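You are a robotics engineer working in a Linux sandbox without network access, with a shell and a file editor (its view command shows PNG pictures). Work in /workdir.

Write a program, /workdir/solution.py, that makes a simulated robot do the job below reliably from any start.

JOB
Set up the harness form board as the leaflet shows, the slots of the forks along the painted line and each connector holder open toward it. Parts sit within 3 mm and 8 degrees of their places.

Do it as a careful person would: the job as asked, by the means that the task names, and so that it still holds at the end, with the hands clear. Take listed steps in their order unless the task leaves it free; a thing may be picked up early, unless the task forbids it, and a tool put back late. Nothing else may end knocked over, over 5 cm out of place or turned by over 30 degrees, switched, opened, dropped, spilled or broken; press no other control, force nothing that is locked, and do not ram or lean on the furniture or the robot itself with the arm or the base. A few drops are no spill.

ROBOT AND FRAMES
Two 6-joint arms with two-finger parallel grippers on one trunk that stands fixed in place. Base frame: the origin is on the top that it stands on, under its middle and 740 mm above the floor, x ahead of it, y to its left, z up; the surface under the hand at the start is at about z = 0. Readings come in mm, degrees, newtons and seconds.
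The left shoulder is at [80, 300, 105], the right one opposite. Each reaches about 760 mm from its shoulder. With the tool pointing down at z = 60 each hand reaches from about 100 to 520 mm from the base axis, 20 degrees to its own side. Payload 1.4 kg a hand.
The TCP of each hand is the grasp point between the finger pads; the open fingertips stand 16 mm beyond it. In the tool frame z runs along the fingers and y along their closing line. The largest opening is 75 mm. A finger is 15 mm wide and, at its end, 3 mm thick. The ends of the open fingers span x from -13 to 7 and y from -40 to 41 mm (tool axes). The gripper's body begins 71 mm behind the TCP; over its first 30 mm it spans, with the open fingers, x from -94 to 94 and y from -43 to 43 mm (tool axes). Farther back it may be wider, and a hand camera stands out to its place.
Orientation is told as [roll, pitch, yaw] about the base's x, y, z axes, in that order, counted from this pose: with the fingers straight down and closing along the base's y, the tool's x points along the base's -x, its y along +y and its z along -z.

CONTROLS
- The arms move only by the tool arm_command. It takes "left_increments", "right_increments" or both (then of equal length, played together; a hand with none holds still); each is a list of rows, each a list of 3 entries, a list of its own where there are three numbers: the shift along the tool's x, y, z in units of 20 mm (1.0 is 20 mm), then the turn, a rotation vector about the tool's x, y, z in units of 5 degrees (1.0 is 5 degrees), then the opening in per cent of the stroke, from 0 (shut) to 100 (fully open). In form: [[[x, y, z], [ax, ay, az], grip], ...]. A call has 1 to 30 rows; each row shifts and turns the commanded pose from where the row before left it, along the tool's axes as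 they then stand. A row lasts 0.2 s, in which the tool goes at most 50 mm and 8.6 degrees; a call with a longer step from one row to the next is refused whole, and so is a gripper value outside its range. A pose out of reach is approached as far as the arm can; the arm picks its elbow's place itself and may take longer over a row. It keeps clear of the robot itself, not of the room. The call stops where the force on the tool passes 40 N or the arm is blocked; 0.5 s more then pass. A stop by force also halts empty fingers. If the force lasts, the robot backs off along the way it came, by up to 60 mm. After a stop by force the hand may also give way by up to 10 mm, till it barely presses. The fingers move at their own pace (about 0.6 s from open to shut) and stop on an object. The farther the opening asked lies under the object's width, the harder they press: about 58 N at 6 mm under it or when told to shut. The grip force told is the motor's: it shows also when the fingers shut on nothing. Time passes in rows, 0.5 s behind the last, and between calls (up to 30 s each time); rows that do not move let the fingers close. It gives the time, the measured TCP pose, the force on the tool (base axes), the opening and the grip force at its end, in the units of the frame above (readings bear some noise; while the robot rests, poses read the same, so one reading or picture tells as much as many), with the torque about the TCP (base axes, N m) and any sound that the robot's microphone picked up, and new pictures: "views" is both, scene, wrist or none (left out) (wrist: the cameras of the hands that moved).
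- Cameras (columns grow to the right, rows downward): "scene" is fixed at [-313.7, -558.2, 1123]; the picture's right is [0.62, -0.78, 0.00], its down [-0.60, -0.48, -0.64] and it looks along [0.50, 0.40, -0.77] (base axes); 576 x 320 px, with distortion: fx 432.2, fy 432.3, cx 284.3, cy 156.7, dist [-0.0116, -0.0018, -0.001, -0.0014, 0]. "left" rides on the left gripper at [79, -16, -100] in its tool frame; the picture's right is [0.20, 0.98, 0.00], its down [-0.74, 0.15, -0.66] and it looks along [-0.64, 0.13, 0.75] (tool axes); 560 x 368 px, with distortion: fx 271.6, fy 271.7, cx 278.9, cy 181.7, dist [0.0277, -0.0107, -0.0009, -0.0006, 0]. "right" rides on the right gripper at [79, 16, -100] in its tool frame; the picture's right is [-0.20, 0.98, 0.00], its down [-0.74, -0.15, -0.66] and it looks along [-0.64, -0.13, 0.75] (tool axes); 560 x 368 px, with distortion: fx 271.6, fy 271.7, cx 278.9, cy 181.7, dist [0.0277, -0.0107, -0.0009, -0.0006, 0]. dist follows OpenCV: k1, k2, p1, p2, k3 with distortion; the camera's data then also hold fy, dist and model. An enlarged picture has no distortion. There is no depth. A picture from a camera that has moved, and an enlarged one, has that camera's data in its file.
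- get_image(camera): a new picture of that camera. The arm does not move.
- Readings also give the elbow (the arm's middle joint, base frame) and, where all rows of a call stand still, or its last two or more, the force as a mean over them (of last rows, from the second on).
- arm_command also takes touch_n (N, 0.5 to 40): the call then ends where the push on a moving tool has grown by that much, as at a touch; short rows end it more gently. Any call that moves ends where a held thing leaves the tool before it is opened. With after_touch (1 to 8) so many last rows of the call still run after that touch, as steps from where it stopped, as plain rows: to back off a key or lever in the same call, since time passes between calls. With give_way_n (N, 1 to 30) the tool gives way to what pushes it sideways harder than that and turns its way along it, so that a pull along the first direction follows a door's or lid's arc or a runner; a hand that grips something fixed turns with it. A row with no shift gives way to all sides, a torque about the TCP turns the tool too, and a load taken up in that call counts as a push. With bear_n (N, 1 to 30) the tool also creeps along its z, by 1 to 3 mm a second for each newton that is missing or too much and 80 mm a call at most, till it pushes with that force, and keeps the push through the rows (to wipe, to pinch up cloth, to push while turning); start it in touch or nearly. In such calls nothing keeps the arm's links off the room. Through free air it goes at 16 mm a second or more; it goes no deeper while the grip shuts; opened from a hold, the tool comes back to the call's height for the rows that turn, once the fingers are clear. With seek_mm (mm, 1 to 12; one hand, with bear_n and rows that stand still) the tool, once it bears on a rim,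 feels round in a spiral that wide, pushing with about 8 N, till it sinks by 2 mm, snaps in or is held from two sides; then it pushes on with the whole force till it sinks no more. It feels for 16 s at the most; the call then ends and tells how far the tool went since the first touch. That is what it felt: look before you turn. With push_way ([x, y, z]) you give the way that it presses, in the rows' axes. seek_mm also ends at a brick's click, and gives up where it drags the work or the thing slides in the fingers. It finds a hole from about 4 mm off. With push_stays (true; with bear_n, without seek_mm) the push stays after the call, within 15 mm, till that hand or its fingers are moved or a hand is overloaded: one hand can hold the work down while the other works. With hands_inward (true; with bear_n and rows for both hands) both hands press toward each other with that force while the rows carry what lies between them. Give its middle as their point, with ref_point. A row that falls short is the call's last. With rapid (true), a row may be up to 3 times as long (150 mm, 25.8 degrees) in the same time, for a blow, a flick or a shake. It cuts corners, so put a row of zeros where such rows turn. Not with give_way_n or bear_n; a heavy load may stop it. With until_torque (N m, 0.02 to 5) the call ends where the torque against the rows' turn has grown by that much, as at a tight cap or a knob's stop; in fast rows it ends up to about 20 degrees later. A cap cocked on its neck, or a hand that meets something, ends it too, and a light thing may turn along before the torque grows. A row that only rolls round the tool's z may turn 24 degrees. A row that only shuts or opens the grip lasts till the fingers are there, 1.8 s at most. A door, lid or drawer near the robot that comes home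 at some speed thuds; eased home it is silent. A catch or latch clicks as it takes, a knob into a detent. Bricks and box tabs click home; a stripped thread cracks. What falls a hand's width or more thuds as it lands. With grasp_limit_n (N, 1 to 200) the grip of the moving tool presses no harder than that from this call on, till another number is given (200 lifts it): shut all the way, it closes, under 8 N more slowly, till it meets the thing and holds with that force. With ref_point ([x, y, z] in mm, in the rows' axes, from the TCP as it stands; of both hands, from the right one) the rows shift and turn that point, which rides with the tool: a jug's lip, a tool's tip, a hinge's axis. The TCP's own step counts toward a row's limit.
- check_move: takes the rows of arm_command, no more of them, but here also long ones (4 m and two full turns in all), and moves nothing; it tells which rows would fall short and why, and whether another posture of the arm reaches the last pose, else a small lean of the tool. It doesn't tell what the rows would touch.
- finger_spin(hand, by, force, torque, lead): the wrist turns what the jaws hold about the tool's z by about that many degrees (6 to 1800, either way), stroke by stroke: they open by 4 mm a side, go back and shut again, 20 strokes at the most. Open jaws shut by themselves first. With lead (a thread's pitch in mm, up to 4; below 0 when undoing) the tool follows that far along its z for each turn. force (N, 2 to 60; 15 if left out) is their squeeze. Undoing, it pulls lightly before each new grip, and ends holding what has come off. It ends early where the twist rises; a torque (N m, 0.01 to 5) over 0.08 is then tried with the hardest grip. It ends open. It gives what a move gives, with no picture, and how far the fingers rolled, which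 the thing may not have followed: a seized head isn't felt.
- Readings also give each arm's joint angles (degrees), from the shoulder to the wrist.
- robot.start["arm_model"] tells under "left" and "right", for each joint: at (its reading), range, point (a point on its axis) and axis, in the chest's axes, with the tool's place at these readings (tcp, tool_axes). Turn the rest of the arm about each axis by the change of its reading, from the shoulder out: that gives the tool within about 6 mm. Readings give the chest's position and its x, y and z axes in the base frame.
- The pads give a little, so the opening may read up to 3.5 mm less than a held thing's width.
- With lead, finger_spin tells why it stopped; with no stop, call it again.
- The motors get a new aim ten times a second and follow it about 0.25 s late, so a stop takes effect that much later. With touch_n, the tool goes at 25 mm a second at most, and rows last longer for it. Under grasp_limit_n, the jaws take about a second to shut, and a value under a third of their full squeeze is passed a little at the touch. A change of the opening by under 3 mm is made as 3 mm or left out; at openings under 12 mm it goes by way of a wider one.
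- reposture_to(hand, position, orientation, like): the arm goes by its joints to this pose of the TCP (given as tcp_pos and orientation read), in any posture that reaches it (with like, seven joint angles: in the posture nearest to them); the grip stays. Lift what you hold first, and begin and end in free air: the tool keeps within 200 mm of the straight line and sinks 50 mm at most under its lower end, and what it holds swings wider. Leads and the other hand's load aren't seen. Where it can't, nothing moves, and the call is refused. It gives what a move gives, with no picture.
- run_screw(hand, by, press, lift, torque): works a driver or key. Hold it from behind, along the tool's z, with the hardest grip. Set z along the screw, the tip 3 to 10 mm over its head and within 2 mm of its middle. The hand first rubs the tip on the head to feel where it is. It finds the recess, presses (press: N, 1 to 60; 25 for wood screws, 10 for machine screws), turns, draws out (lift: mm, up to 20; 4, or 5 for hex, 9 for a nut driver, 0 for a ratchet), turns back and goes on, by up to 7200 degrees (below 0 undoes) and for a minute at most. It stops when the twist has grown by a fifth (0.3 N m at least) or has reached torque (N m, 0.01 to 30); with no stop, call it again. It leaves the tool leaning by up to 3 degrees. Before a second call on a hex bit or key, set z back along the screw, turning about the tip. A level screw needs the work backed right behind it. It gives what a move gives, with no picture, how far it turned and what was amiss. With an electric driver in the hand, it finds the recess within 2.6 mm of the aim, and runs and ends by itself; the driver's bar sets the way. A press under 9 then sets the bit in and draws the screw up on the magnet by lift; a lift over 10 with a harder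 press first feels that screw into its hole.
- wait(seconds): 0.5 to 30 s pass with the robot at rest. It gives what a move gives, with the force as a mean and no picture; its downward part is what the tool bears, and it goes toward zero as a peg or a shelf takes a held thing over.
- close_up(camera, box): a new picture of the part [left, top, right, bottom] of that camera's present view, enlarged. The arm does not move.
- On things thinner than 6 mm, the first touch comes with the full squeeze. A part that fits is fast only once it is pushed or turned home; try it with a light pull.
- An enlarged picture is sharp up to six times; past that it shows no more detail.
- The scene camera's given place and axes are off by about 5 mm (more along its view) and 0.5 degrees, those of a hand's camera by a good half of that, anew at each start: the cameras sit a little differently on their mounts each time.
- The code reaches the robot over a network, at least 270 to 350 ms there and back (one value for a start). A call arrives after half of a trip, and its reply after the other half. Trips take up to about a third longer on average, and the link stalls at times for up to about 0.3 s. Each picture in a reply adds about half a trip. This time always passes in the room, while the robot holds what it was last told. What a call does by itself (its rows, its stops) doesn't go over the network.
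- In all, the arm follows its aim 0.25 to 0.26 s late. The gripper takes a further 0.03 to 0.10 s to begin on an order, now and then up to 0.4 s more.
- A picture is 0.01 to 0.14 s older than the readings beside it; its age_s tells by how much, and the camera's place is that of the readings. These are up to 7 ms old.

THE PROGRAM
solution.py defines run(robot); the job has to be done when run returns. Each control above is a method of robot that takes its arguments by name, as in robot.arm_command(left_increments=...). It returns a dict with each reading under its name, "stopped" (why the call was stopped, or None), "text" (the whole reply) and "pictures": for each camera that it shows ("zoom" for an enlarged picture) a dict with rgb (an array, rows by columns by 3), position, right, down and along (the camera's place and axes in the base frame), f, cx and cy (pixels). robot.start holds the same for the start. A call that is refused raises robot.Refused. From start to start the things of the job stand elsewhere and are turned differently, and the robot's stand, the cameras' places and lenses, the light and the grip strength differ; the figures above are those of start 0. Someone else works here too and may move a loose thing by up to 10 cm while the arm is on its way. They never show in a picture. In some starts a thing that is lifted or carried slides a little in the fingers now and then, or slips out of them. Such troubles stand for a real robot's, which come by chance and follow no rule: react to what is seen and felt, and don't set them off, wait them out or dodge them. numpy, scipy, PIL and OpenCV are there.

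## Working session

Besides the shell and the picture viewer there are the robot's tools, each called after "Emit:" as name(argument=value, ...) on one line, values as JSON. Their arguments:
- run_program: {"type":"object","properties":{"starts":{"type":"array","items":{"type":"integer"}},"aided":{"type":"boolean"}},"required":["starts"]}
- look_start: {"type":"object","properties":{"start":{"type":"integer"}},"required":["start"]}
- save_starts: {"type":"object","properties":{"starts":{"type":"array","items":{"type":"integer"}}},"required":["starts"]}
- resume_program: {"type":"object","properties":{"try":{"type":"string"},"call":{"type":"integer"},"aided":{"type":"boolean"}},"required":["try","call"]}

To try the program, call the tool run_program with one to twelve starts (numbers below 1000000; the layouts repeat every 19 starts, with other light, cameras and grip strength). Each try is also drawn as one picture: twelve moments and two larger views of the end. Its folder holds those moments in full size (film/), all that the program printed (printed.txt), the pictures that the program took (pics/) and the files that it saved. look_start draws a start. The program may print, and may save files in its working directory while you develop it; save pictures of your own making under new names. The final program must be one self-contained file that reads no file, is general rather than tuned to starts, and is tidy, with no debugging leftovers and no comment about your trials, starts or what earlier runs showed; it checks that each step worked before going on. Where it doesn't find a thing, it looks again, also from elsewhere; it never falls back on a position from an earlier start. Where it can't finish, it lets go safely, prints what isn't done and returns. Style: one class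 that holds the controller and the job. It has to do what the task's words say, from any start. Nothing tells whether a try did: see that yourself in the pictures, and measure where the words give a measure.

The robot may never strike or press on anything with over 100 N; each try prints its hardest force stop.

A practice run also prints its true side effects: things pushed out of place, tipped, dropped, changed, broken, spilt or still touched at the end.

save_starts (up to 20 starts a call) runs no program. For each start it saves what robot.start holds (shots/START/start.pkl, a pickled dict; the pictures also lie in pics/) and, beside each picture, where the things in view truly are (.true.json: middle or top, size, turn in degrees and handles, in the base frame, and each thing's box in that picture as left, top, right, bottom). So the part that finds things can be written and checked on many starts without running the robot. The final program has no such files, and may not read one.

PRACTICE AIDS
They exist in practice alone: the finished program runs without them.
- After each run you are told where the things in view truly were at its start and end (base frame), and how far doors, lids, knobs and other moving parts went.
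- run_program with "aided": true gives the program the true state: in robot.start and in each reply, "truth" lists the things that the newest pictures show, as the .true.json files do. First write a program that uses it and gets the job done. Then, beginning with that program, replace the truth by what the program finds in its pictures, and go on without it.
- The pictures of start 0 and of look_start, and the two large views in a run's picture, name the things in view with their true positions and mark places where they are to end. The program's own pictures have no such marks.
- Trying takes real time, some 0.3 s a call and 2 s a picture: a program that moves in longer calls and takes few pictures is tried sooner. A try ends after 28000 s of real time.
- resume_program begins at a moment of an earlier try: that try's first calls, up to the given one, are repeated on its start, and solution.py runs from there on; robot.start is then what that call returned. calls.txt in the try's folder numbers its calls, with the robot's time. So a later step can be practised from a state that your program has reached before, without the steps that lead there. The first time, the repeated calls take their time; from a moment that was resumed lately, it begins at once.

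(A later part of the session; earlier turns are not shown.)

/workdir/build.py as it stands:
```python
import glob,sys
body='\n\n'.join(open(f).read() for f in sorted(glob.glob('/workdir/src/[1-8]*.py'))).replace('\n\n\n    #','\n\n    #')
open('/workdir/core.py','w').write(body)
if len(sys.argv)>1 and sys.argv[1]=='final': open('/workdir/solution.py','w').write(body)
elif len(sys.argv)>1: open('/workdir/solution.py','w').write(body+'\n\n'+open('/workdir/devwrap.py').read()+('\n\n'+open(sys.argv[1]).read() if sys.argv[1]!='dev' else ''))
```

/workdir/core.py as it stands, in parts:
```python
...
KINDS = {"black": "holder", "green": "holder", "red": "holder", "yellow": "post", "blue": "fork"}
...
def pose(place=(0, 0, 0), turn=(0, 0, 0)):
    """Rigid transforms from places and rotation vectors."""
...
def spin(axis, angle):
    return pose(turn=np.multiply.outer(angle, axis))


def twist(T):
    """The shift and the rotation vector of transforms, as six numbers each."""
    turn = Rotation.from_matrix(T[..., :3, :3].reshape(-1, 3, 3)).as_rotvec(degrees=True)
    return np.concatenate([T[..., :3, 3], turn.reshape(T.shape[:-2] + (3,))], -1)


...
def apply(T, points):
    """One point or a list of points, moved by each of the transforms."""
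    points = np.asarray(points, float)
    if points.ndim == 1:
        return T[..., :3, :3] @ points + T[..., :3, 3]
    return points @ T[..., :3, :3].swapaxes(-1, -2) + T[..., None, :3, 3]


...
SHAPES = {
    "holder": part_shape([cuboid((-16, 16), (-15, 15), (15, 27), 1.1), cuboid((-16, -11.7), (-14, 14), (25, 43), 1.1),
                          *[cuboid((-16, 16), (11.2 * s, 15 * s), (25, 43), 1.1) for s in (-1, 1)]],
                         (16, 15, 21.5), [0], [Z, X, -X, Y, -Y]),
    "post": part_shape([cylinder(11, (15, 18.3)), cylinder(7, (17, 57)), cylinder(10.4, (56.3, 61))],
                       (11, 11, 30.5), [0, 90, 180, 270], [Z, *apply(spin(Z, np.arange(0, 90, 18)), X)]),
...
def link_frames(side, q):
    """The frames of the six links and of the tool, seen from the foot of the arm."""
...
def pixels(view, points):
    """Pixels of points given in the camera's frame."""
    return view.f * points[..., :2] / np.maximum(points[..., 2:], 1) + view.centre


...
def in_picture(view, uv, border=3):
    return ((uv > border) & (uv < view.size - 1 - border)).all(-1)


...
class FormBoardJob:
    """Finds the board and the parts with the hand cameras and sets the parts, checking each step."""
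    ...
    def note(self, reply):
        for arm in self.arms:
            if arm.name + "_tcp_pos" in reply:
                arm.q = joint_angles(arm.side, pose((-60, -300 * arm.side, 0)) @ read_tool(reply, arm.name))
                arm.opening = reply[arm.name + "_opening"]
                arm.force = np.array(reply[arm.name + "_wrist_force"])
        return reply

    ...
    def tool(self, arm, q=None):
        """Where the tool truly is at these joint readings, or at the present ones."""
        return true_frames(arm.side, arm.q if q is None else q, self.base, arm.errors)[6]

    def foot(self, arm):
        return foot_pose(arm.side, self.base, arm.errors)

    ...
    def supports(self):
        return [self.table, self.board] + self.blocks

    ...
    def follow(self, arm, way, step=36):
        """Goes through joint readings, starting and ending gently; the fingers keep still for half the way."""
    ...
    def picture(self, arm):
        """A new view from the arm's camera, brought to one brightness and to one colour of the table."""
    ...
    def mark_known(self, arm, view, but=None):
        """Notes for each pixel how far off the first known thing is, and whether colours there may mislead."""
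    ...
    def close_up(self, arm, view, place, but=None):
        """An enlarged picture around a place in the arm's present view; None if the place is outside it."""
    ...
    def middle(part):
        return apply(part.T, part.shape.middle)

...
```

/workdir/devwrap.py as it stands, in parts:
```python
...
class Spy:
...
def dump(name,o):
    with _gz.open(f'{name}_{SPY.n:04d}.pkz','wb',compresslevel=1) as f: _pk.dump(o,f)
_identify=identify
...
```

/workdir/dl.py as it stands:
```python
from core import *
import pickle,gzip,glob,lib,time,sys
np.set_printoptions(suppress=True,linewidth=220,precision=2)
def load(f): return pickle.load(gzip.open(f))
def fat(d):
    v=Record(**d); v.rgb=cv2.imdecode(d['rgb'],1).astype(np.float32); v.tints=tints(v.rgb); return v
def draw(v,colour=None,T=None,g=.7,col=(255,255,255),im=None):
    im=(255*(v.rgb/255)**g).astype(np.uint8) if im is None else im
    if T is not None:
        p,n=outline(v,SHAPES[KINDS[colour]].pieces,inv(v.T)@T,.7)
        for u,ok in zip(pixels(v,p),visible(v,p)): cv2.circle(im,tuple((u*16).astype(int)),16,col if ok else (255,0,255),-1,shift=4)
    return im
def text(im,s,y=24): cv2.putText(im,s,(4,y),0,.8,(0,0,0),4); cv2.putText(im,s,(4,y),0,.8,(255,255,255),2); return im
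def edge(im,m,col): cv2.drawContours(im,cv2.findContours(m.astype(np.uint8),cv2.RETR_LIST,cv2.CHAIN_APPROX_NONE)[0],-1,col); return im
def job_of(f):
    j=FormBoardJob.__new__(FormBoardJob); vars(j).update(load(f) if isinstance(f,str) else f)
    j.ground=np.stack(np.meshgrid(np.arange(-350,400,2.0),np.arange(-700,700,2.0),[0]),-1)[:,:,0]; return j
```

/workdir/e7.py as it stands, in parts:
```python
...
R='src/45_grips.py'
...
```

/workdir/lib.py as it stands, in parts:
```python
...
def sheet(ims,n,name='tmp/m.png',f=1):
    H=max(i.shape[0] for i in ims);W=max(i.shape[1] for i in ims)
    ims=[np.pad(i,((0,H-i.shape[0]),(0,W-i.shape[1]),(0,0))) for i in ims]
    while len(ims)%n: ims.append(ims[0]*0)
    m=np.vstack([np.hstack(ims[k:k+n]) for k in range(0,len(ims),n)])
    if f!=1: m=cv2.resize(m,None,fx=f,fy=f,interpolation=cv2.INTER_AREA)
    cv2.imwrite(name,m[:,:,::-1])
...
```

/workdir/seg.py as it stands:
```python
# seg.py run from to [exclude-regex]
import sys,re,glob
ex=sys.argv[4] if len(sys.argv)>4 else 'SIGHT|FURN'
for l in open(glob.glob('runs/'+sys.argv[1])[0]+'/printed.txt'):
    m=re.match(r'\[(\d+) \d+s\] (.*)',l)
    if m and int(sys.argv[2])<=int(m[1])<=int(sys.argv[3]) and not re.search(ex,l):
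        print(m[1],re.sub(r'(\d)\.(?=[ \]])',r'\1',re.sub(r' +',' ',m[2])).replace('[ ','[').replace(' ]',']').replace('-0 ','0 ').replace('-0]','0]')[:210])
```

```bash
cd /workdir && grep 'SIGHT left' runs/021_start123/printed.txt | sed -E 's/ +/ /g; s/\. / /g' | cut -c1-170; python seg.py 021_start123 581 620 'FURN|BLOB|glide' | cut -c1-190
```

```text
[12 24s] SIGHT left 1 q [ 40 -18 100 86 90 0.] before [ 5.8 -27.3 -5.7 -0 -5 -3 ] after [-0.1 1.7 1.3 0.1 -0.2 0 ]
[15 28s] SIGHT left 2 q [ 9 -19 108 52 71 -73.] before [19.7 -3.7 -1.4 -0.4 2.7 0 ] after [ 0 -0.2 0.2 0 -0.1 0 ]
[18 33s] SIGHT left 3 q [ 55 -31 113 75 114 -108.] before [ 0.4 1.1 -1.4 -0.3 0.3 -0.5] after [ 0.5 0.4 0 0.2 0 -0.1]
[21 38s] SIGHT left 4 q [ 48 -49 147 23 102 -62.] before [ 1.7 1.7 0.4 -0.2 0.3 -0.2] after [ 1 0.6 -0.1 0 0 -0.2]
[24 42s] SIGHT left 5 q [104 -36 120 83 137 18.] before [ 1.6 2.1 2.1 0.5 0 -0.7] after [ 0.5 0.6 0.4 0 0.1 -0.3]
[27 47s] SIGHT left 6 q [ 78 -21 101 77 107 38.] before [ 1.4 -4.5 -0.9 0.3 -0.3 0.4] after [ 1.1 -3.1 -0.8 0.2 -0.1 0.1]
[376 644s] SIGHT left 7 q [ 44 21 92 68 97 -50.] before [-0.3 -1.7 -1.8 -0.7 -0.1 -0.3] after [-0.2 -1.3 0 -0.3 0.1 -0.3]
[386 656s] SIGHT left 8 q [ 45 22 87 73 97 -49.] before [-1.1 -2.3 -0.8 -0.3 -0 -0.2] after [-0.8 -1.9 -0.4 -0.3 0 -0.2]
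[401 683s] SIGHT left 9 q [ 55 -1 110 47 96 19.] before [ 0.1 -1.1 -0.2 0 -0.4 -0.1] after [ 0.2 -0.6 -0 0 -0.2 0 ]
[411 695s] SIGHT left 10 q [ 55 -3 108 51 95 18.] before [ 0.5 -1 0.5 0 -0 0.1] after [ 0.5 -0.8 0.4 0 -0 0.1]
[446 748s] SIGHT left 11 q [ 36 25 94 50 55 100.] before [-1.4 0.1 0.8 0.2 -0.3 0.1] after [-0.4 0 0.1 0.2 0 0.1]
[475 788s] SIGHT left 12 q [ 81 -31 127 69 108 63.] before [-1.1 1 -1.7 -0.3 0.1 -0.3] after [-0.8 0.7 -1.5 -0.2 0.1 -0.2]
[486 804s] SIGHT left 13 q [61 39 56 61 98 25.] before [ 1.4 -2.6 -1.6 0.4 -0.4 0 ] after [ 0.8 -1.3 -0.3 0.3 -0.2 0.2]
[496 816s] SIGHT left 14 q [62 39 52 67 98 26.] before [ 0.4 -1 -1.1 0.3 -0.3 0.1] after [ 0.3 -0.7 -0.6 0.3 -0.2 0.1]
[511 841s] SIGHT left 15 q [ 66 31 74 71 89 -29.] before [-0.3 0.5 0.3 -0.1 -0.4 -0.3] after [-0.1 0.1 0.3 -0 -0.3 -0.3]
[525 858s] SIGHT left 16 q [ 66 31 68 76 90 -30.] before [-0.3 -0.9 0.4 0.1 -0.2 -0.1] after [-0.3 -0.7 0.4 0.1 -0.2 -0.1]
[529 865s] SIGHT left 17 q [ 18 29 73 74 90 -102.] before [ 1.3 -0.2 -0.5 -0.2 0.1 -0.2] after [ 1.1 -0.5 -0.4 -0.2 0 -0.1]
[540 881s] SIGHT left 18 q [ 50 26 81 69 90 -45.] before [-0.1 0.3 0.1 -0.2 -0.1 -0.3] after [-0 0.2 0.1 -0.1 -0.1 -0.2]
[551 895s] SIGHT left 19 q [ 50 25 77 72 89 -44.] before [ 0.6 -0.2 0.2 0 -0.2 -0.2] after [ 0.6 -0.2 0.1 0 -0.2 -0.2]
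[689 1111s] SIGHT left 20 q [ 27 -8 108 76 64 -112.] before [-0 -0.2 0.1 -0.1 0.1 0.2] after [-0 -0.2 0.1 -0 0.1 0.2]
[695 1120s] SIGHT left 21 q [ 39 -0 107 64 93 34.] before [ 1 0.3 0.1 0.1 0.2 -0 ] after [ 0.8 0.2 0.1 0.1 0.1 -0.1]
[707 1138s] SIGHT left 22 q [ 57 36 64 70 87 -38.] before [-1.2 -0.6 -0.3 -0 -0.2 0.1] after [-1.2 -0.5 -0.2 -0 -0.1 0.1]
[721 1154s] SIGHT left 23 q [ 56 36 59 75 87 -38.] before [ 0.1 0 0.7 0.1 -0 -0.1] after [ 0.1 0 0.6 0.1 -0 -0.1]
581 ID blue at [-70.2 -78.3 35.5] tilt 0.2 yaw -90.7 | err [-1.9 -0.5 -0.5] dtilt 0.2 dyaw -0.7 doubt 0.33 lead 0.25 [0.01 1 0.74] dist 187 0.3s
581 NEXT blue 0.1s ('blue at [202.9 306 35] tilt 0.0 yaw 26.4 | err [1.5 0.9 4] dtilt 0.0 dyaw -0.6', array([0., 0]))
581 PLAN blue 0.1s 47 ['left lean -30 close 0 tip [6 0 32] -> [0 0 5] up']
587 ID blue at [195.6 306.8 30.5] tilt 0.1 yaw 29.3 | err [-5.8 1.7 -0.5] dtilt 0.1 dyaw 2.3 doubt 0.27 lead 0.25 [0 0.98 0.59] dist 185 0.3s
587 PLAN blue 0.1s 40 ['left lean -5 close 0 tip [1 0 31] -> [0 0 5] up']
591 ID blue at [210.8 328.4 35.1] tilt 0.7 yaw 30.9 | err [9.4 23.3 4.1] dtilt 0.7 dyaw 3.9 doubt 0.45 lead 0.25 [0 0.97 0.52] dist 186 1.4s
591 PLAN blue 0.1s 35 ['left lean -10 close 0 tip [2 0 31] -> [0 0 5] up']
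595 ID blue at [212.6 331.6 34] tilt 0.6 yaw 32.5 | err [11.2 26.5 3] dtilt 0.6 dyaw 5.5 doubt 0.41 lead 0.25 [0 0.97 0.6] dist 188 0.3s
595 PLAN blue 0.1s 35 ['left lean -15 close 0 tip [3 0 31] -> [0 0 5] up']
605 FINGERS 0 -> 0.0 43.7 F [-8.5 0.1 -1.4]
606 FINGERS 46.0 -> 46.1 0.1 F [-1.8 -0.9 -1.2]
608 TAKE None []
608 NEXT blue 0.2s ('blue at [214.4 333.1 30.8] tilt 0.0 yaw 32.5 | err [7.7 31.5 -0.2] dtilt 0.0 dyaw -56.5', array([0., 0]))
608 PLAN blue 0.1s 41 ['left lean -30 close 0 tip [6 0 32] -> [0 0 5] up']
612 ID blue at [221.6 302.8 13.3] tilt 63.7 yaw 51.4 up [0.89 0.11 0.44] | err [-1.7 18.8 -0.7] dtilt -21.3 doubt 1.71 lead -0.91 [0.13 0.32 0.66] dist 181 1.5s
612 LOSE blue [214 333 31]
612 INSPECT [214 333 31] 0
615 INSPECT [213 294 22] 1
619 ID blue at [219.7 285.7 11.8] tilt 89.1 yaw 14.4 up [-0.03 1 0.02] | err [-3.6 1.8 -2.2] dtilt 4.1 doubt 0.27 lead 0.24 [0 0.92 0.41] dist 228 0.3s
619 NEXT blue 0.5s ('blue at [218.8 285.7 12.9] tilt 90.0 yaw 14.4 up [0 1 0] | err [-4.5 1.8 -1.1] dtilt 5.0', array([0., 0]))
619 PLAN blue 0.5s 125 ['left lean 115 close 90 tip [0 -5 28] -> [-89 448 13] bed', 'left lean -55 close -90 tip [0 -1 25] -> [0 0 5] up']
```

```bash
cd /workdir && ls runs/021_start123 | grep -v pkz; sed -n '585,606p' runs/021_start123/calls.txt | cut -c1-200; ls runs/021_start123/pics | sed -n '1,3p;$p'; python - <<'E'
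from dl import *
for n in (586,590,594,611,614,618,622,627,632):
    for f in glob.glob(f'runs/021_start123/raw_0{n}.pkz')+glob.glob(f'runs/021_start123/raw_0{n+1}.pkz'):
        d=load(f); print(f[-8:],d['q'].round(1),d['T'][:3,3].round())
E
cat x4.py | head -30
```

```text
calls.txt
film
film.png
pics
printed.txt
solution.py
585 948.5 s arm_command
586 948.8 s get_image
587 949.3 s close_up
588 950.6 s check_move
589 952.9 s arm_command
590 953.2 s get_image
591 953.8 s close_up
592 956.2 s check_move
593 957.8 s arm_command
594 958.1 s get_image
595 958.7 s close_up
596 961.2 s arm_command
597 962.6 s arm_command
598 963.6 s arm_command
599 964.6 s arm_command
600 965.7 s arm_command
601 966.8 s arm_command
602 967.8 s arm_command
603 969.0 s arm_command
604 970.0 s arm_command
605 971.4 s arm_command
606 972.8 s arm_command
000_left.json
000_left.png
000_right.json
802_zoom.png
0586.pkz [  9.8  25.2  79.7  43.7 104.8  28.2] [ 82. 229. 152.]
0590.pkz [ 4.6 53.1 30.6 80.9 93.2 29.2] [122. 246. 189.]
0594.pkz [ 2.7 54.3 28.6 80.9 94.8 28.7] [127. 262. 185.]
0611.pkz [  7.   30.5  73.2  46.3 107.   30.9] [107. 244. 145.]
0615.pkz [  8.2  25.2  72.1  62.1 113.2  53.4] [ 92. 216. 184.]
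0619.pkz [ 17.4  26.1  73.5  51.3 109.1 -20.3] [ 56. 289. 193.]
0622.pkz [-6.8 49.2 53.  72.1 65.4 92.3] [238. 280. 202.]
0628.pkz [ -5.3  54.9  38.1  80.5  50.2 -87.3] [176. 452.  97.]
0633.pkz [-9.9 54.5 45.2 75.2 60.3 90.5] [249. 310. 205.]
LIMIT=1500
def main(job):
    job.learn_arms(); job.survey(40)
    part=min([p for p in job.parts if p.colour=='blue'],key=lambda p:norm(job.middle(p)))
    for lean,goals in ((-50,[seat((1,2),t) for t in (0,90)]),(45,[seat(h,t) for h in((1,1),(1,3)) for t in (0,90)]),(0,[seat((0,2),0)])):
        GRIPS['fork']=[((0,180),(42,),(lean,lean),26,0)]
        legs=[job.plan(part,g,[]) for g in goals]; k=np.argmin([l.cost if l else 1e9 for l in legs]); goal=goals[k]
        leg=job.pick(part,goal,[])
        if not leg: continue
        arm=leg.arm; spot=job.bring(arm,goal,leg.spot,[])
        for off in ((2,0),(-2,0),(0,2),(0,-2)):
            for name,f,opt in (('A',7,{}),('B',16,{}),('C',8,dict(give_way_n=1.5)),('D',3,{})):
                job.look_in_hand(arm,False)
                T=pose((*off,0))@spot@inv(part.in_hand)
                job.approach(arm,T,Z,(LIFT+2,PEG_LENGTH+2.5),0.5)
                try: h=job.press(arm,f,rows=14,**opt)
                except SPY.Refused as e: h=-1; log('REF',e)
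                P=job.place_of(arm)@part.in_hand
                log('RES',lean,off,name,f'{h:.1f}',(P[:2,3]-spot[:2,3]).round(1),'tilt',angle_between(P[:3,2],Z).round(1),arm.force)
                job.glide(arm,pose((LIFT+6)*Z)@spot@inv(part.in_hand),6)
        job.put(arm,goal,spot,[])
```

```bash
cd /workdir && cat > x6.py <<'E'
def run(robot):
    global SPY,JOB
    SPY=Spy(robot)
    job=FormBoardJob.__new__(FormBoardJob); import glob
    vars(job).update(_pk.load(_gz.open(sorted(glob.glob('/workdir/runs/021_start123/state_*'))[-1]))); job.robot=SPY; JOB=job
    job.ground=np.stack(np.meshgrid(np.arange(-350,400,2.0),np.arange(-700,700,2.0),[0]),-1)[:,:,0]
    arm=job.arms[0]; job.parts=[]; job.suspects=[]
    r=job.note(SPY.wait(seconds=0.5)); print(r['text'])
    arm.grip=arm.opening; arm.ordered=arm.grip/.75
    sh=SHAPES['fork']; part=Record(colour='blue',shape=sh,T=pose((205,315,0),27*Z),lead=0,seen=None)
    def see(tag):
        r=job.note(SPY.wait(seconds=0.5))
        v=job.picture(arm); job.mark_known(arm,v); n=job.close_up(arm,v,job.middle(part),part); f=_identify(n,part,job.middle(part),job.supports())
        print(tag,'q',arm.q.round(1),'read',r['left_joint angles'],'F',arm.force,'M',r['left_moment'],'fork',apply(f.T,sh.middle).round(1),twist(f.T)[3:].round(1),f'{f.doubt:.2f}')
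    q0=arm.q.copy(); see('start')
    for d in ((3,0,0,0,0,0),(8,0,0,0,0,0),(3,0,0,0,0,0),(0,0,0,0,0,0),(-3,0,0,0,0,0),(0,0,0,0,0,0),(0,-8,12,-4,0,0),(0,-16,26,-14,0,0),(0,-24,40,-26,0,0),(0,-16,26,-14,0,0),(0,-8,12,-4,0,0),(0,0,0,0,0,0)):
        job.follow(arm,[q0+d],15); see(str(d))
E
python build.py x6.py
```

```text
(no output)
```

Emit:
resume_program(try="021_start123", call=590, aided=true)

```text
start 123: the program ran to its end; ended at 1010 s after 52 calls; force stops 0; side effects: none; picture: runs/023_start123/film.png
truly, at the start (base frame, mm): routing fork middle [476.0, 218.0, 31.0], turned 60.0 degrees; routing fork middle [546.0, 255.0, 31.0], turned -158.0 degrees; routing fork middle [491.0, -256.0, 31.0], turned 148.0 degrees; routing fork middle [479.0, -179.0, 8.0], turned -1.0 degrees; corner post middle [122.0, 144.0, 31.0], turned 103.0 degrees; corner post middle [478.0, 347.0, 31.0], turned -43.0 degrees; corner post middle [445.0, -9.0, 31.0], turned 115.0 degrees; red connector holder middle [206.0, 300.0, 22.0], turned 12.0 degrees; black connector holder middle [457.0, -309.0, 22.0], turned 118.0 degrees; peg block middle [369.0, 260.0, 11.0], turned -95.0 degrees; peg block middle [313.0, -327.0, 11.0], turned -95.0 degrees; orange fuse middle [281.0, -555.0, 25.0], turned -95.0 degrees; green fuse middle [231.0, -550.0, 25.0], turned -95.0 degrees; red fuse middle [277.0, -595.0, 25.0], turned -95.0 degrees; yellow fuse middle [181.0, -546.0, 25.0], turned -95.0 degrees; green fuse middle [227.0, -590.0, 25.0], turned -95.0 degrees
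truly, at the end (base frame, mm): routing fork middle [329.0, 46.0, 36.0], turned 85.0 degrees; routing fork middle [546.0, 255.0, 31.0], turned -158.0 degrees; routing fork middle [252.0, -25.0, 36.0], turned 84.0 degrees; corner post middle [259.0, 52.0, 36.0], turned -95.0 degrees; red connector holder middle [336.0, 124.0, 27.0], turned -96.0 degrees; green connector holder middle [376.0, -194.0, 27.0], turned 84.0 degrees; black connector holder middle [236.0, -180.0, 27.0], turned 84.0 degrees; peg block middle [369.0, 260.0, 11.0], turned -96.0 degrees; form board leaflet middle [617.0, -16.0, 133.0], turned -92.0 degrees; peg block middle [313.0, -327.0, 11.0], turned -95.0 degrees; green fuse middle [231.0, -550.0, 25.0], turned -95.0 degrees; yellow fuse middle [181.0, -546.0, 25.0], turned -95.0 degrees; orange fuse middle [281.0, -555.0, 25.0], turned -95.0 degrees; green fuse middle [227.0, -590.0, 25.0], turned -95.0 degrees; yellow fuse middle [177.0, -585.0, 25.0], turned -95.0 degrees; red fuse middle [277.0, -595.0, 25.0], turned -95.0 degrees
0.0, 0.0], [0.0, 1.0, 0.0], [0.0, 0.0, 1.0]]
start q [ 4.6 53.  30.9 80.7 93.1 29.1] read [4.6, 53.1, 0.0, 30.6, 80.9, 93.1, 29.1] F [-4.1  0.6 -1.7] M [-0.02, -0.12, 0.03] fork [211.1 327.6  34.9] [-0.6 -0.4 30.6] 0.42
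(3, 0, 0, 0, 0, 0) q [ 7.3 53.4 30.6 81.  93.3 29.5] read [7.4, 53.3, 0.0, 30.8, 80.9, 93.3, 29.5] F [-1.1  0.5 -1.8] M [-0.05, -0.15, 0.04] fork [211.4 325.3  35.1] [-0.9 -0.4 30.5] 0.39
(8, 0, 0, 0, 0, 0) q [12.7 53.8 29.1 81.2 92.9 29.2] read [12.7, 53.6, 0.0, 29.5, 80.9, 92.8, 29.2] F [ 3.2  0.  -0.2] M [-0.02, -0.16, 0.01] fork [211.8 326.6  33.9] [-0.7 -0.4 31.3] 0.29
(3, 0, 0, 0, 0, 0) q [ 7.9 53.  30.8 80.9 93.1 28.9] read [7.9, 53.0, 0.0, 30.8, 80.9, 93.1, 28.9] F [ 3.4 -0.7  1.6] M [-0.02, -0.13, -0.03] fork [211.2 326.6  34.6] [-0.8 -0.3 30.7] 0.43
(0, 0, 0, 0, 0, 0) q [ 4.5 52.7 31.2 80.9 93.1 28.9] read [4.5, 52.8, 0.0, 31.2, 80.9, 93.1, 28.9] F [-8.3  1.6 -2.7] M [0.01, -0.07, -0.03] fork [211.  327.8  34.8] [-0.7 -0.3 30.5] 0.39
(-3, 0, 0, 0, 0, 0) q [ 1.6 51.8 33.8 79.6 93.1 29. ] read [1.6, 51.9, 0.0, 33.7, 79.7, 93.1, 29.0] F [-2.8  0.6 -2.5] M [0.02, 0.0, -0.01] fork [210.3 327.1  34.5] [-0.7 -0.1 30.8] 0.42
(0, 0, 0, 0, 0, 0) q [ 4.5 54.2 28.2 80.9 93.  29.3] read [4.5, 54.3, 0.0, 28.1, 80.9, 93.0, 29.4] F [2.2 0.1 0.5] M [-0.02, -0.23, -0.01] fork [211.5 328.9  35.5] [-0.7 -0.3 31. ] 0.46
(0, -8, 12, -4, 0, 0) q [ 4.6 44.8 43.6 77.8 93.1 29.4] read [4.6, 44.8, 0.0, 43.5, 77.9, 93.1, 29.4] F [ 8.  -1.2  2.4] M [-0.03, 0.02, 0.04] fork [205.6 320.   33.2] [  -0.1   -0.9 -150.5] 0.33
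(0, -16, 26, -14, 0, 0) q [ 4.7 37.4 56.1 67.5 93.  29.3] read [4.7, 37.3, 0.0, 56.2, 67.4, 93.0, 29.3] F [ 8.5 -0.5  2.4] M [-0.01, 0.05, 0.04] fork [199.3 312.3  32.1] [-0.4  0.4 28.7] 0.33
(0, -24, 40, -26, 0, 0) q [ 4.7 28.9 70.8 55.  93.1 28.9] read [4.7, 28.9, 0.0, 70.8, 54.9, 93.1, 28.9] F [ 6.4 -1.1  1.9] M [0.01, 0.11, -0.02] fork [196.2 308.4  31.4] [-0.4  0.3 28. ] 0.34
(0, -16, 26, -14, 0, 0) q [ 4.6 36.2 58.  65.3 93.  28.9] read [4.6, 36.3, 0.0, 57.8, 65.5, 93.0, 28.9] F [-7.9  0.4 -3.4] M [-0.03, -0.01, 0.01] fork [198.3 308.8  31. ] [-0.4  0.5 28.2] 0.28
(0, -8, 12, -4, 0, 0) q [ 4.3 45.6 41.7 77.4 92.9 28.8] read [4.4, 45.7, 0.0, 41.5, 77.5, 92.9, 28.8] F [-8.2  0.3 -4.4] M [0.03, -0.07, 0.0] fork [206.2 319.4  32.7] [  -0.2   -0.9 -150.6] 0.33
(0, 0, 0, 0, 0, 0) q [ 4.6 52.2 32.4 79.9 92.9 29.2] read [4.6, 52.2, 0.0, 32.5, 79.8, 92.9, 29.3] F [-8.4  0.4 -2.2] M [0.0, 0.0, -0.05] fork [210.5 325.2  34.5] [-0.6 -0.3 30.2] 0.37
```

```bash
cd /workdir && cat > an10.py <<'E'
from dl import *
import re
j=job_of(sorted(glob.glob('runs/021_start123/state_*'))[-1]); arm=j.arms[0]
print(j.base); print(arm.errors); print(j.arms[1].errors)
b1,b2=np.array([369.,260,11]),np.array([313.,-327,11]); d=b1-b2
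B=pose((20,0,11))@inv(pose((b1+b2)/2,np.degrees(np.arctan2(-d[0],d[1]))*Z)); print('true base',twist(B))
F=B@pose((546,255,31),22*Z); print(twist(F))
for l in open('runs/023_start123/printed.txt'):
    m=re.search(r' q \[(.*?)\].*fork \[(.*?)\] \[(.*?)\]',l)
    if m:
        q,p,r=[np.array(x.split(),float) for x in m.groups()]
        if r[2]<-90: r=twist(pose(turn=r)@spin(Z,180))[3:]
        M=j.tool(arm,q); A=F@inv(pose(p,r))@M; R=B@pose((60,300,0))@link_frames(1,q)[6]
        f=lambda T:np.r_[T[:3,3]-R[:3,3],twist(T@inv(R))[3:]].round(1)
        print(q.round(),'model-read',f(M),'actual-read',f(A))
for s in arm.sightings:
    A=inv(s.inverse); R=B@pose((60,300,0))@link_frames(1,s.q)[6]; print(s.q.round(),np.r_[A[:3,3]-R[:3,3],twist(A@inv(R))[3:]].round(1))
E
python an10.py | sed -E 's/ +/ /g'
```

```text
[-311.27 4.37 3.37]
[[-2.31 1.08 -0.4 5.25 -0.44 -0.87]
 [ 0.14 0.15 -0.29 -0.26 -1.08 -0.07]
 [ 0. -0.09 0.46 0.41 0.51 -0. ]
 [ 0.09 1.06 -5.92 -0.17 -1.31 0. ]
 [-0.21 0.16 -0.15 -0.09 0.06 -0.11]]
[[ 1.72 -0.25 0.39 -0.85 -1.62 -2.66]
 [-0.05 0.04 -0.19 -0.46 -0.08 -0.08]
 [-0. 0.28 0.3 0.18 1.01 -0. ]
 [-0.09 -1.06 -0.94 -0.07 -0.75 0. ]
 [ 0.04 -0.1 -0.09 0.03 -0.03 0.05]]
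true base [-322.64 0.96 0. 0. 0. 5.45]
[196.67 306.66 31. 0. 0. 27.45]
[ 5. 53. 31. 81. 93. 29.] model-read [-3.6 3.9 -5.6 -0.5 5.3 -0.8] actual-read [-18.7 -17. -9.6 0.1 5.8 -3.9]
[ 7. 53. 31. 81. 93. 30.] model-read [-3.5 4.9 -5.5 -0.2 5.3 -0.8] actual-read [-19.9 -13.9 -10. 0.7 5.9 -3.8]
[13. 54. 29. 81. 93. 29.] model-read [-3.3 7.1 -5.9 0.5 5.3 -0.8] actual-read [-23.8 -12.4 -9.5 1.2 5.8 -4.6]
[ 8. 53. 31. 81. 93. 29.] model-read [-3.5 5.2 -5.6 -0.1 5.3 -0.8] actual-read [-20.3 -14.8 -9.7 0.7 5.8 -4. ]
[ 4. 53. 31. 81. 93. 29.] model-read [-3.6 3.9 -5.6 -0.5 5.3 -0.8] actual-read [-18.6 -17.3 -9.5 0.2 5.8 -3.8]
[ 2. 52. 34. 80. 93. 29.] model-read [-3.6 2.7 -5.4 -0.9 5.3 -0.8] actual-read [-16.8 -17.7 -8.9 -0.1 5.6 -4.1]
[ 4. 54. 28. 81. 93. 29.] model-read [-3.6 3.9 -6.2 -0.5 5.3 -0.8] actual-read [-19.4 -18.7 -10.9 0.3 5.8 -4.3]
[ 5. 45. 44. 78. 93. 29.] model-read [-3.6 3.8 -4.9 -0.5 5.3 -0.8] actual-read [-13. -9.3 -7.3 0.2 5.4 -2.8]
[ 5. 37. 56. 68. 93. 29.] model-read [-3.8 3.9 -6.9 -0.4 5.3 -0.8] actual-read [-7.1 -1.9 -8.2 0.1 5. -2. ]
[ 5. 29. 71. 55. 93. 29.] model-read [-3.7 3.8 -9.3 -0.3 5.4 -0.8] actual-read [-3.6 1.7 -9.8 0.2 5.2 -1.3]
[ 5. 36. 58. 65. 93. 29.] model-read [-3.8 3.8 -7.5 -0.4 5.3 -0.8] actual-read [-6.1 1.3 -7.7 0.1 4.9 -1.5]
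[ 4. 46. 42. 77. 93. 29.] model-read [-3.7 3.7 -5.5 -0.5 5.3 -0.8] actual-read [-13.6 -9.1 -7.4 0.2 5.3 -2.7]
[ 5. 52. 32. 80. 93. 29.] model-read [-3.6 3.9 -5.7 -0.5 5.3 -0.8] actual-read [-18. -14.7 -9.3 0.1 5.8 -3.5]
[ 40. -18. 100. 86. 90. 0.] [ 0.8 15.1 -4.9 3.3 3.9 -0.5]
[ 9. -19. 108. 52. 71. -73.] [ 0.7 4.9 -15.7 0.6 4.8 -0. ]
[ 55. -31. 113. 75. 114. -108.] [ 6.5 14.8 -12.7 4.4 3.2 -0.6]
[ 48. -49. 147. 23. 102. -62.] [ 7.3 10. -21.8 4.3 3.7 -0.8]
[104. -36. 120. 83. 137. 18.] [14.6 18.7 -4.8 6.4 -1.6 -1. ]
[ 78. -21. 101. 77. 107. 38.] [ 11.1 24.3 -11.5 6.1 1.1 -0.3]
[ 44. 21. 92. 68. 97. -50.] [ 4.6 15.7 -0.2 3.4 3.7 -0.4]
[ 45. 22. 87. 73. 97. -49.] [ 5.6 16.8 -0.7 3.6 3.7 -0.4]
[ 55. -1. 110. 47. 96. 19.] [ 4.8 20.6 -10.5 4.9 3.3 -0.6]
[ 55. -3. 108. 51. 95. 18.] [ 5.1 20.9 -10. 4.8 3.1 -0.5]
[ 36. 25. 94. 50. 55. 100.] [ 5.3 12.6 -8.1 3.2 4. -0.5]
[ 81. -31. 127. 69. 108. 63.] [ 11.2 24.2 -10.8 5.9 0.8 -1.1]
[61. 39. 56. 61. 98. 25.] [ 7.8 23.2 -12. 5.4 2.7 -0.6]
[62. 39. 52. 67. 98. 26.] [ 7.6 22.8 -12.6 5.6 2.7 -0.7]
[ 66. 31. 74. 71. 89. -29.] [ 8.9 22.6 -4.5 5.4 2.3 -0.9]
[ 66. 31. 68. 76. 90. -30.] [ 9.5 22.3 -4.8 5.3 2.1 -0.7]
[ 18. 29. 73. 74. 90. -102.] [-1.5 7.1 -5.6 0.9 5.1 -0.7]
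[ 50. 26. 81. 69. 90. -45.] [ 4.2 19. -3.5 4.2 3.6 -0.9]
[ 50. 25. 77. 72. 89. -44.] [ 4.4 18.2 -3.7 4.3 3.4 -0.9]
[ 27. -8. 108. 76. 64. -112.] [ 0.2 11. -6. 1.9 4.2 -0.4]
[ 39. -0. 107. 64. 93. 34.] [ 1.8 15.5 -3.7 3.2 4. -0.8]
[ 57. 36. 64. 70. 87. -38.] [ 6.7 22.5 -6.3 4.8 3. -0.6]
[ 56. 36. 59. 75. 87. -38.] [ 5.8 20.9 -5.7 4.7 2.8 -0.8]
```

```bash
cd /workdir && cat > an11.py <<'E'
from dl import *
rows=[]
for f in sorted(glob.glob('runs/01[89]_*/id_*')+glob.glob('runs/021_*/id_*')+glob.glob('runs/01[89]_*/held_*')+glob.glob('runs/021_*/held_*')):
    d=load(f)
    if d['truth'] is None or d['doubt']>.6: continue
    q=d['view']['q']; m=apply(d['T'],SHAPES[KINDS[d['colour']]].middle); e=m-d['truth']['w']
    if q[2]<50 and norm(d['view']['T'][:3,3]-m)<230: print(f[5:-4],q.round(),m.round(),e.round(1))
E
python an11.py | sed -E 's/ +/ /g; s/\. / /g; s/\.\]/]/g' | sed 's/_start/_/' > tmp/a.txt; wc -l tmp/a.txt; cat tmp/a.txt | head -90
```

```text
46 tmp/a.txt
018_2/id_0079 [ 26 51 37 82 81 -51] [ 158 -144 21] [-0.9 0.1 -1.1]
018_2/id_0273 [20 49 45 82 93 20] [168 88 12] [-1.2 -1.3 1.4]
018_2/id_0385 [-10 49 40 83 99 37] [231 319 31] [ 1.4 0.3 -0.2]
018_4/held_0258 [58 49 40 72 90 3] [ -0 -75 67] [-1.5 1.4 -1.8]
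018_4/id_0272 [58 49 35 75 89 2] [ -1 -78 35] [-0.9 0.2 -0.5]
019_100/id_0184 [-38 53 32 67 87 -8] [198 300 29] [-1.8 0.6 -2.1]
019_100/id_0188 [-44 48 45 58 65 -37] [198 300 30] [-2.2 0.1 -1.5]
019_101/id_0298 [ -2 48 42 81 67 -79] [ 209 -281 30] [-0.6 0.1 -0.8]
019_102/id_0077 [-20 45 50 85 90 -84] [ 143 -365 21] [ 0.1 1.2 -1.3]
019_102/id_0102 [-14 55 31 77 84 -19] [ 241 -289 22] [-0.2 0.7 -0.1]
019_102/id_0180 [40 56 24 77 95 12] [166 178 33] [-2.6 1.3 1.8]
019_102/id_0289 [32 54 28 84 92 12] [165 98 31] [ 1.1 -1.3 -0.2]
019_102/id_0316 [ 8 49 42 80 60 -76] [243 300 31] [-0.4 -0.7 -0.2]
019_112/held_0308 [ 60 56 29 62 80 -23] [ 6 -80 71] [-0.9 -0.3 -0.9]
019_112/held_0315 [ 60 53 42 52 79 -24] [ -0 -78 35] [ 0.3 -0.4 -0.7]
019_112/id_0320 [ 59 51 36 61 78 -25] [ -0 -77 36] [ 0.6 1 -0.3]
019_112/id_0407 [ 38 49 38 83 86 -15] [125 111 30] [-0.8 0.4 -1.1]
019_96/id_0193 [-40 49 36 76 89 -5] [134 400 28] [ 0.2 -0.6 -2.8]
019_96/id_0222 [35 53 30 75 89 -2] [ 192 -253 30] [-3.9 0.1 -0.5]
019_96/id_0307 [-30 53 35 80 89 -6] [179 313 29] [ 0.6 1.7 -2 ]
019_98/id_0433 [-48 49 39 83 80 -46] [ 59 210 30] [-6.2 -5.2 -1 ]
019_98/id_0459 [27 55 34 72 96 20] [ 234 -383 6] [-22.2 -11.4 -1.8]
021_117/id_0315 [-48 49 39 83 80 -46] [ 59 210 30] [-0.6 0.9 -0.9]
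021_117/id_0345 [27 57 32 72 97 19] [ 234 -383 8] [4.3 1.8 0.4]
021_123/id_0591 [ 5 53 31 81 93 29] [211 328 35] [ 9.4 23.3 4.1]
021_123/id_0595 [ 3 54 29 81 95 29] [213 332 34] [11.2 26.5 3 ]
021_123/id_0629 [ -5 55 38 81 50 -87] [236 300 13] [12.4 16.2 -1.3]
021_123/id_0634 [-10 55 45 75 60 90] [229 304 14] [ 5.4 20.3 0.3]
021_124/id_0070 [-60 45 39 83 120 88] [-22 387 30] [-2.2 -0.8 -0.5]
021_124/id_0104 [ 41 53 35 79 105 52] [ 148 -375 25] [ 4.3 -0.6 2.9]
021_124/id_0344 [-60 43 50 56 102 18] [ 65 436 31] [ 0.1 -0.6 0.4]
021_124/id_0348 [-63 52 34 67 88 -9] [ 65 438 32] [0.1 1.3 0.6]
021_124/id_0399 [-69 47 42 83 102 59] [-21 388 31] [-1.2 -0.2 0 ]
021_124/id_0425 [-68 50 38 72 102 26] [-12 443 31] [-1.2 0.5 -0.4]
021_125/held_0224 [58 48 47 52 88 4] [ -4 -80 61] [-0.6 -0.1 0.8]
021_125/id_0100 [ 74 44 48 85 91 -51] [-118 -375 22] [ 1 0.5 -0.5]
021_125/id_0209 [22 48 46 59 87 47] [ 200 -276 30] [-0.6 0.6 -1 ]
021_125/id_0268 [22 45 45 77 90 -6] [ 147 -137 30] [-0.2 -1.4 -0.9]
021_125/id_0318 [34 54 30 78 96 24] [ 150 -239 30] [ 1.5 -0.2 -1.2]
021_126/held_0316 [ 63 55 29 70 106 30] [ 1 -79 72] [-0.4 0.3 -0.9]
021_126/held_0322 [ 63 50 48 55 106 28] [ -0 -78 35] [-1.5 0.7 -0.9]
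021_126/id_0327 [ 64 49 37 67 106 29] [ -0 -78 35] [-1.9 0.7 -0.6]
021_127/id_0391 [ 34 53 33 73 72 -44] [141 20 31] [-0.4 -1.1 -0.4]
021_129/id_0310 [-38 49 41 56 98 2] [135 388 29] [-0.8 -2.7 -2.1]
021_129/id_0393 [23 47 43 82 94 2] [ 155 -161 30] [-0.5 0.2 -1 ]
021_129/id_0419 [-33 57 31 63 74 -34] [206 305 29] [-1.4 -1 -1.7]
```

```bash
cd /workdir && head -24 runs/023_start123/printed.txt | cut -c1-200; ls runs/023_start123/film runs/023_start123/pics | head -30
```

```text
time: 954.6
left_tcp_pos: [552.5, 247.7, 106.9]
left_orientation: [-5.0, -14.9, 25.6]
left_wrist_force: [-3.9, -0.1, -2.7]
left_mean force: [-4.44, 0.34, -1.91]
left_moment: [0.0, -0.13, -0.02]
left_opening: 40.0
left_gripper_force: 0.1
left_joint angles: [4.6, 53.1, 0.0, 30.6, 80.9, 93.1, 29.1]
left_elbow: [290.0, 280.9, 262.9]
right_tcp_pos: [256.1, -303.0, 325.1]
right_orientation: [0.0, -45.2, 0.4]
right_wrist_force: [1.5, -0.2, 0.9]
right_mean force: [0.63, -0.33, 0.64]
right_moment: [-0.02, -0.08, -0.02]
right_opening: 46.1
right_gripper_force: 0.0
right_joint angles: [-2.0, -29.2, 0.0, 84.0, 80.1, 88.3, -1.7]
right_elbow: [-49.1, -296.1, 335.1]
chest position: [0.1, -0.1, 105.1]
chest axes: [[1.0, 0.0, 0.0], [0.0, 1.0, 0.0], [0.0, 0.0, 1.0]]
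start q [ 4.6 53.  30.9 80.7 93.1 29.1] read [4.6, 53.1, 0.0, 30.6, 80.9, 93.1, 29.1] F [-4.1  0.6 -1.7] M [-0.02, -0.12, 0.03] fork [211.1 327.6  34.9] [-0.6 -0.4 30.6] 0.42
(3, 0, 0, 0, 0, 0) q [ 7.3 53.4 30.6 81.  93.3 29.5] read [7.4, 53.3, 0.0, 30.8, 80.9, 93.3, 29.5] F [-1.1  0.5 -1.8] M [-0.05, -0.15, 0.04] fork [211.4 325.3  35.1] [-0.9 -0.4 30.5] 0.39
(8, 0, 0, 0, 0, 0) q [12.7 53.8 29.1 81.2 92.9 29.2] read [12.7, 53.6, 0.0, 29.5, 80.9, 92.8, 29.2] F [ 3.2  0.  -0.2] M [-0.02, -0.16, 0.01] fork [211.8 326.6  33.9] [-0.7 -0.4 31.3] 0.29
runs/023_start123/film:
00_0s.png
01_34s.png
02_80s.png
03_117s.png
04_167s.png
05_234s.png
06_331s.png
07_464s.png
08_638s.png
09_747s.png
10_875s.png
11_1010s.png

runs/023_start123/pics:
646_left.json
646_left.png
649_left.json
649_left.png
650_zoom.json
650_zoom.png
653_left.json
653_left.png
654_zoom.json
654_zoom.png
657_left.json
657_left.png
658_zoom.json
658_zoom.png
661_left.json
```

View /workdir/runs/023_start123/film.png

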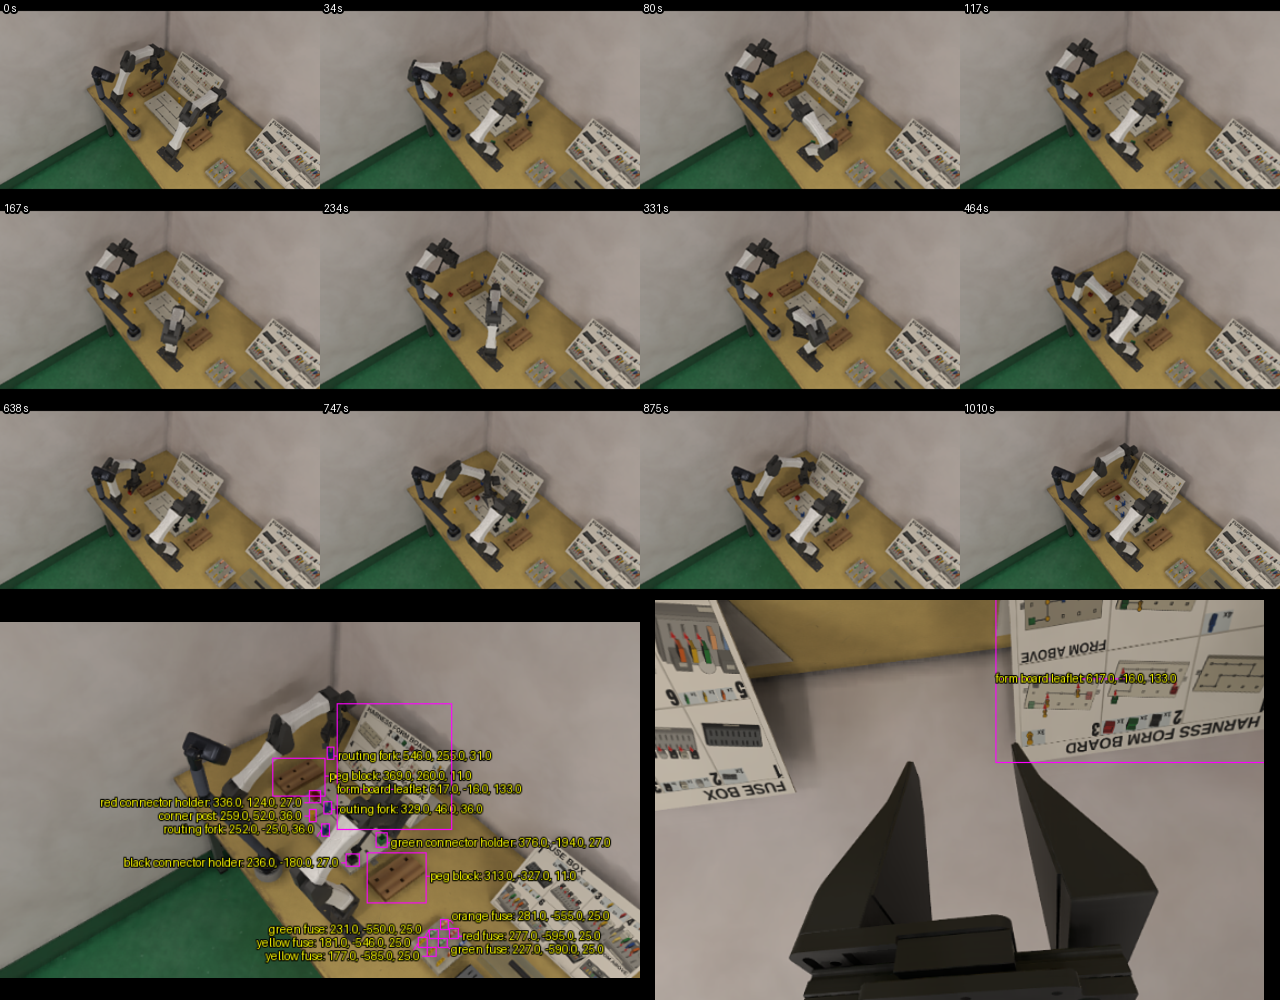

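```bash
cd /workdir && cat > an12.py <<'E'
from dl import *
import re,json
q0=np.array([0.2,24.8,72.6,82.6,89.7,0.4])
out={}
for r in sorted(glob.glob('runs/01[89]_*')+glob.glob('runs/021_*')):
    j=job_of(sorted(glob.glob(r+'/state_*'))[-1])
    # true base from the dumps' truths
    bs=[]
    for f in sorted(glob.glob(r+'/id_*'))[:12]:
        t=load(f)['truth']
        if t: a=t['wyaw']-t['yaw']; bs.append(np.r_[(t['w']-apply(spin(Z,a),t['centre']))[:2],a])
    b=np.median(bs,0); B=pose((*b[:2],0),b[2]*Z); out[r]=b
    s=r[5:]
    for arm in j.arms:
        F=B@pose((60,300*arm.side,0)); R=link_frames(arm.side,q0)[6]; M=inv(F)@j.tool(arm,q0)
        s+=f" | foot {(inv(F)@j.foot(arm))[:3,3].round()} tcp {(M[:3,3]-R[:3,3]).round()} rot {twist(M@inv(R))[3:].round(1)}"
    print(s)
pickle.dump(out,open('tmp/bases.pkl','wb'))
E
python an12.py | sed -E 's/ +/ /g; s/\. / /g; s/\.\]/]/g'
```

```text
018_start14 | foot [-15 -3 -2] tcp [-1 0 -1] rot [ 1.2 -4.3 -3.5] | foot [ 9 0 -2] tcp [-0 0 -0] rot [0.9 1.4 1.6]
018_start2 | foot [ 3 3 -3] tcp [-0 -1 0] rot [-1.9 -0.2 1.4] | foot [-2 1 -1] tcp [-1 1 -0] rot [-1.5 -1 -1.6]
018_start4 | foot [-7 -4 -2] tcp [-3 -0 -0] rot [ 0 -1.4 -2 ] | foot [-6 -2 -2] tcp [-1 0 -0] rot [-0.2 -2.2 0.7]
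019_start100 | foot [-8 1 -0] tcp [ 0 1 -0] rot [-1.1 -2.6 -0.2] | foot [-12 2 0] tcp [-2 2 -1] rot [ 1.2 -2.9 0.2]
019_start101 | foot [-13 3 -2] tcp [-1 -0 0] rot [ 0.1 -3.4 1.4] | foot [-2 -1 0] tcp [-1 1 0] rot [ 1.1 -1.3 -0.5]
019_start102 | foot [-9 -0 -0] tcp [-1 1 1] rot [-0.2 -2.8 -0.8] | foot [-6 -0 -1] tcp [-1 0 0] rot [ 0.1 -2.1 0.5]
019_start112 | foot [-7 7 2] tcp [-1 -2 1] rot [-4.1 -2.1 3.6] | foot [ 1 1 -1] tcp [-0 -0 0] rot [ 0 -0.7 2.9]
019_start96 | foot [-10 2 -1] tcp [-0 -0 -1] rot [-0.2 -2.9 1 ] | foot [ 2 5 -1] tcp [-1 -1 -0] rot [-3.8 1.5 4.3]
019_start98 | foot [-2 -1 -1] tcp [ 2 1 -0] rot [ 0.6 -1.8 1.3] | foot [15 0 -2] tcp [6 1 2] rot [-2.5 1.2 1.2]
021_start117 | foot [-2 -1 -2] tcp [2 1 0] rot [ 0.6 -1.8 1.4] | foot [17 -0 -3] tcp [8 3 1] rot [-2.3 1 1.8]
021_start122 | foot [-7 -3 -1] tcp [-1 0 0] rot [ 1.5 -2.5 -2.4] | foot [ 8 -0 -3] tcp [-1 -1 -0] rot [0.7 1.2 1.6]
021_start123 | foot [23 1 -6] tcp [-2 2 1] rot [-0.7 4.9 -0.6] | foot [ 1 -1 -1] tcp [ 0 -0 -0] rot [ 1.5 -1 2.3]
021_start124 | foot [ 8 2 -3] tcp [ 1 -0 0] rot [-3.3 1.2 -2.3] | foot [ 3 -2 -0] tcp [ 2 3 -0] rot [ 0.8 -0.6 -1.1]
021_start125 | foot [11 -0 -3] tcp [-1 -0 -0] rot [-1.3 2 -2.1] | foot [-0 2 -2] tcp [ 1 -1 -0] rot [-1.1 -1.5 2.1]
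021_start126 | foot [ 3 2 -1] tcp [-0 0 0] rot [ 0.5 -0.6 2.4] | foot [-15 -0 -3] tcp [-3 2 -1] rot [ 1 -4.2 -5.2]
021_start127 | foot [-9 2 -0] tcp [-0 -1 0] rot [-0.7 -3 -1 ] | foot [ 4 0 -5] tcp [-1 1 -1] rot [-0.6 0.1 -1.6]
021_start129 | foot [-5 7 -3] tcp [-1 -1 -0] rot [-3.4 -1.5 4.5] | foot [13 3 -2] tcp [-4 2 -1] rot [0.2 3.1 0.8]
021_start130 | foot [-9 -1 0] tcp [-1 0 -0] rot [ 1.4 -2.5 -0.1] | foot [ 4 -1 -2] tcp [-1 0 1] rot [ 0.1 0.4 -1 ]
021_start132 | foot [4 1 1] tcp [-1 -1 -0] rot [0.1 0.4 2.1] | foot [20 1 -6] tcp [-2 0 0] rot [0.1 4.2 0.1]
```

```bash
cd /workdir && cat > an13.py <<'E'
from dl import *
bases=pickle.load(open('tmp/bases.pkl','rb')); ims=[]
for r,side in (('runs/021_start123',1),('runs/021_start132',-1),('runs/021_start126',-1)):
    j=job_of(sorted(glob.glob(r+'/state_*'))[-1]); c=[]
    P=np.array([(22,-101,10),(98,-101,10),(98,101,10),(22,101,10)])+(0,300*side,0)
    for f in sorted(glob.glob(r+'/raw_*')):
        v=Record(**load(f)); b=bases[r]; p=apply(inv(v.T)@pose((*b[:2],0),b[2]*Z),P)
        n=((p[:,2]>50)&in_picture(v,pixels(v,p),20)).sum()
        if n>=2: c.append((norm(p,axis=1).min()-60*n,f))
    for _,f in sorted(c)[:2]:
        v=fat(load(f)); im=draw(v)
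        for b,col in ((bases[r],(0,255,0)),(j.base,(255,0,255))):
            B=inv(v.T)@pose((*b[:2],0),b[2]*Z)
            cv2.polylines(im,[pixels(v,apply(B,P)).astype(np.int32)],True,col)
            p=apply(B,apply(spin(Z,np.arange(0,360,15)),45*X))
            if p[:,2].min()>40: cv2.polylines(im,[pixels(v,p).astype(np.int32)],True,col)
        ims.append(text(im,f[14:-4]))
lib.sheet(ims,3,f=.8)
E
python an13.py
```

```text
(no output)
```

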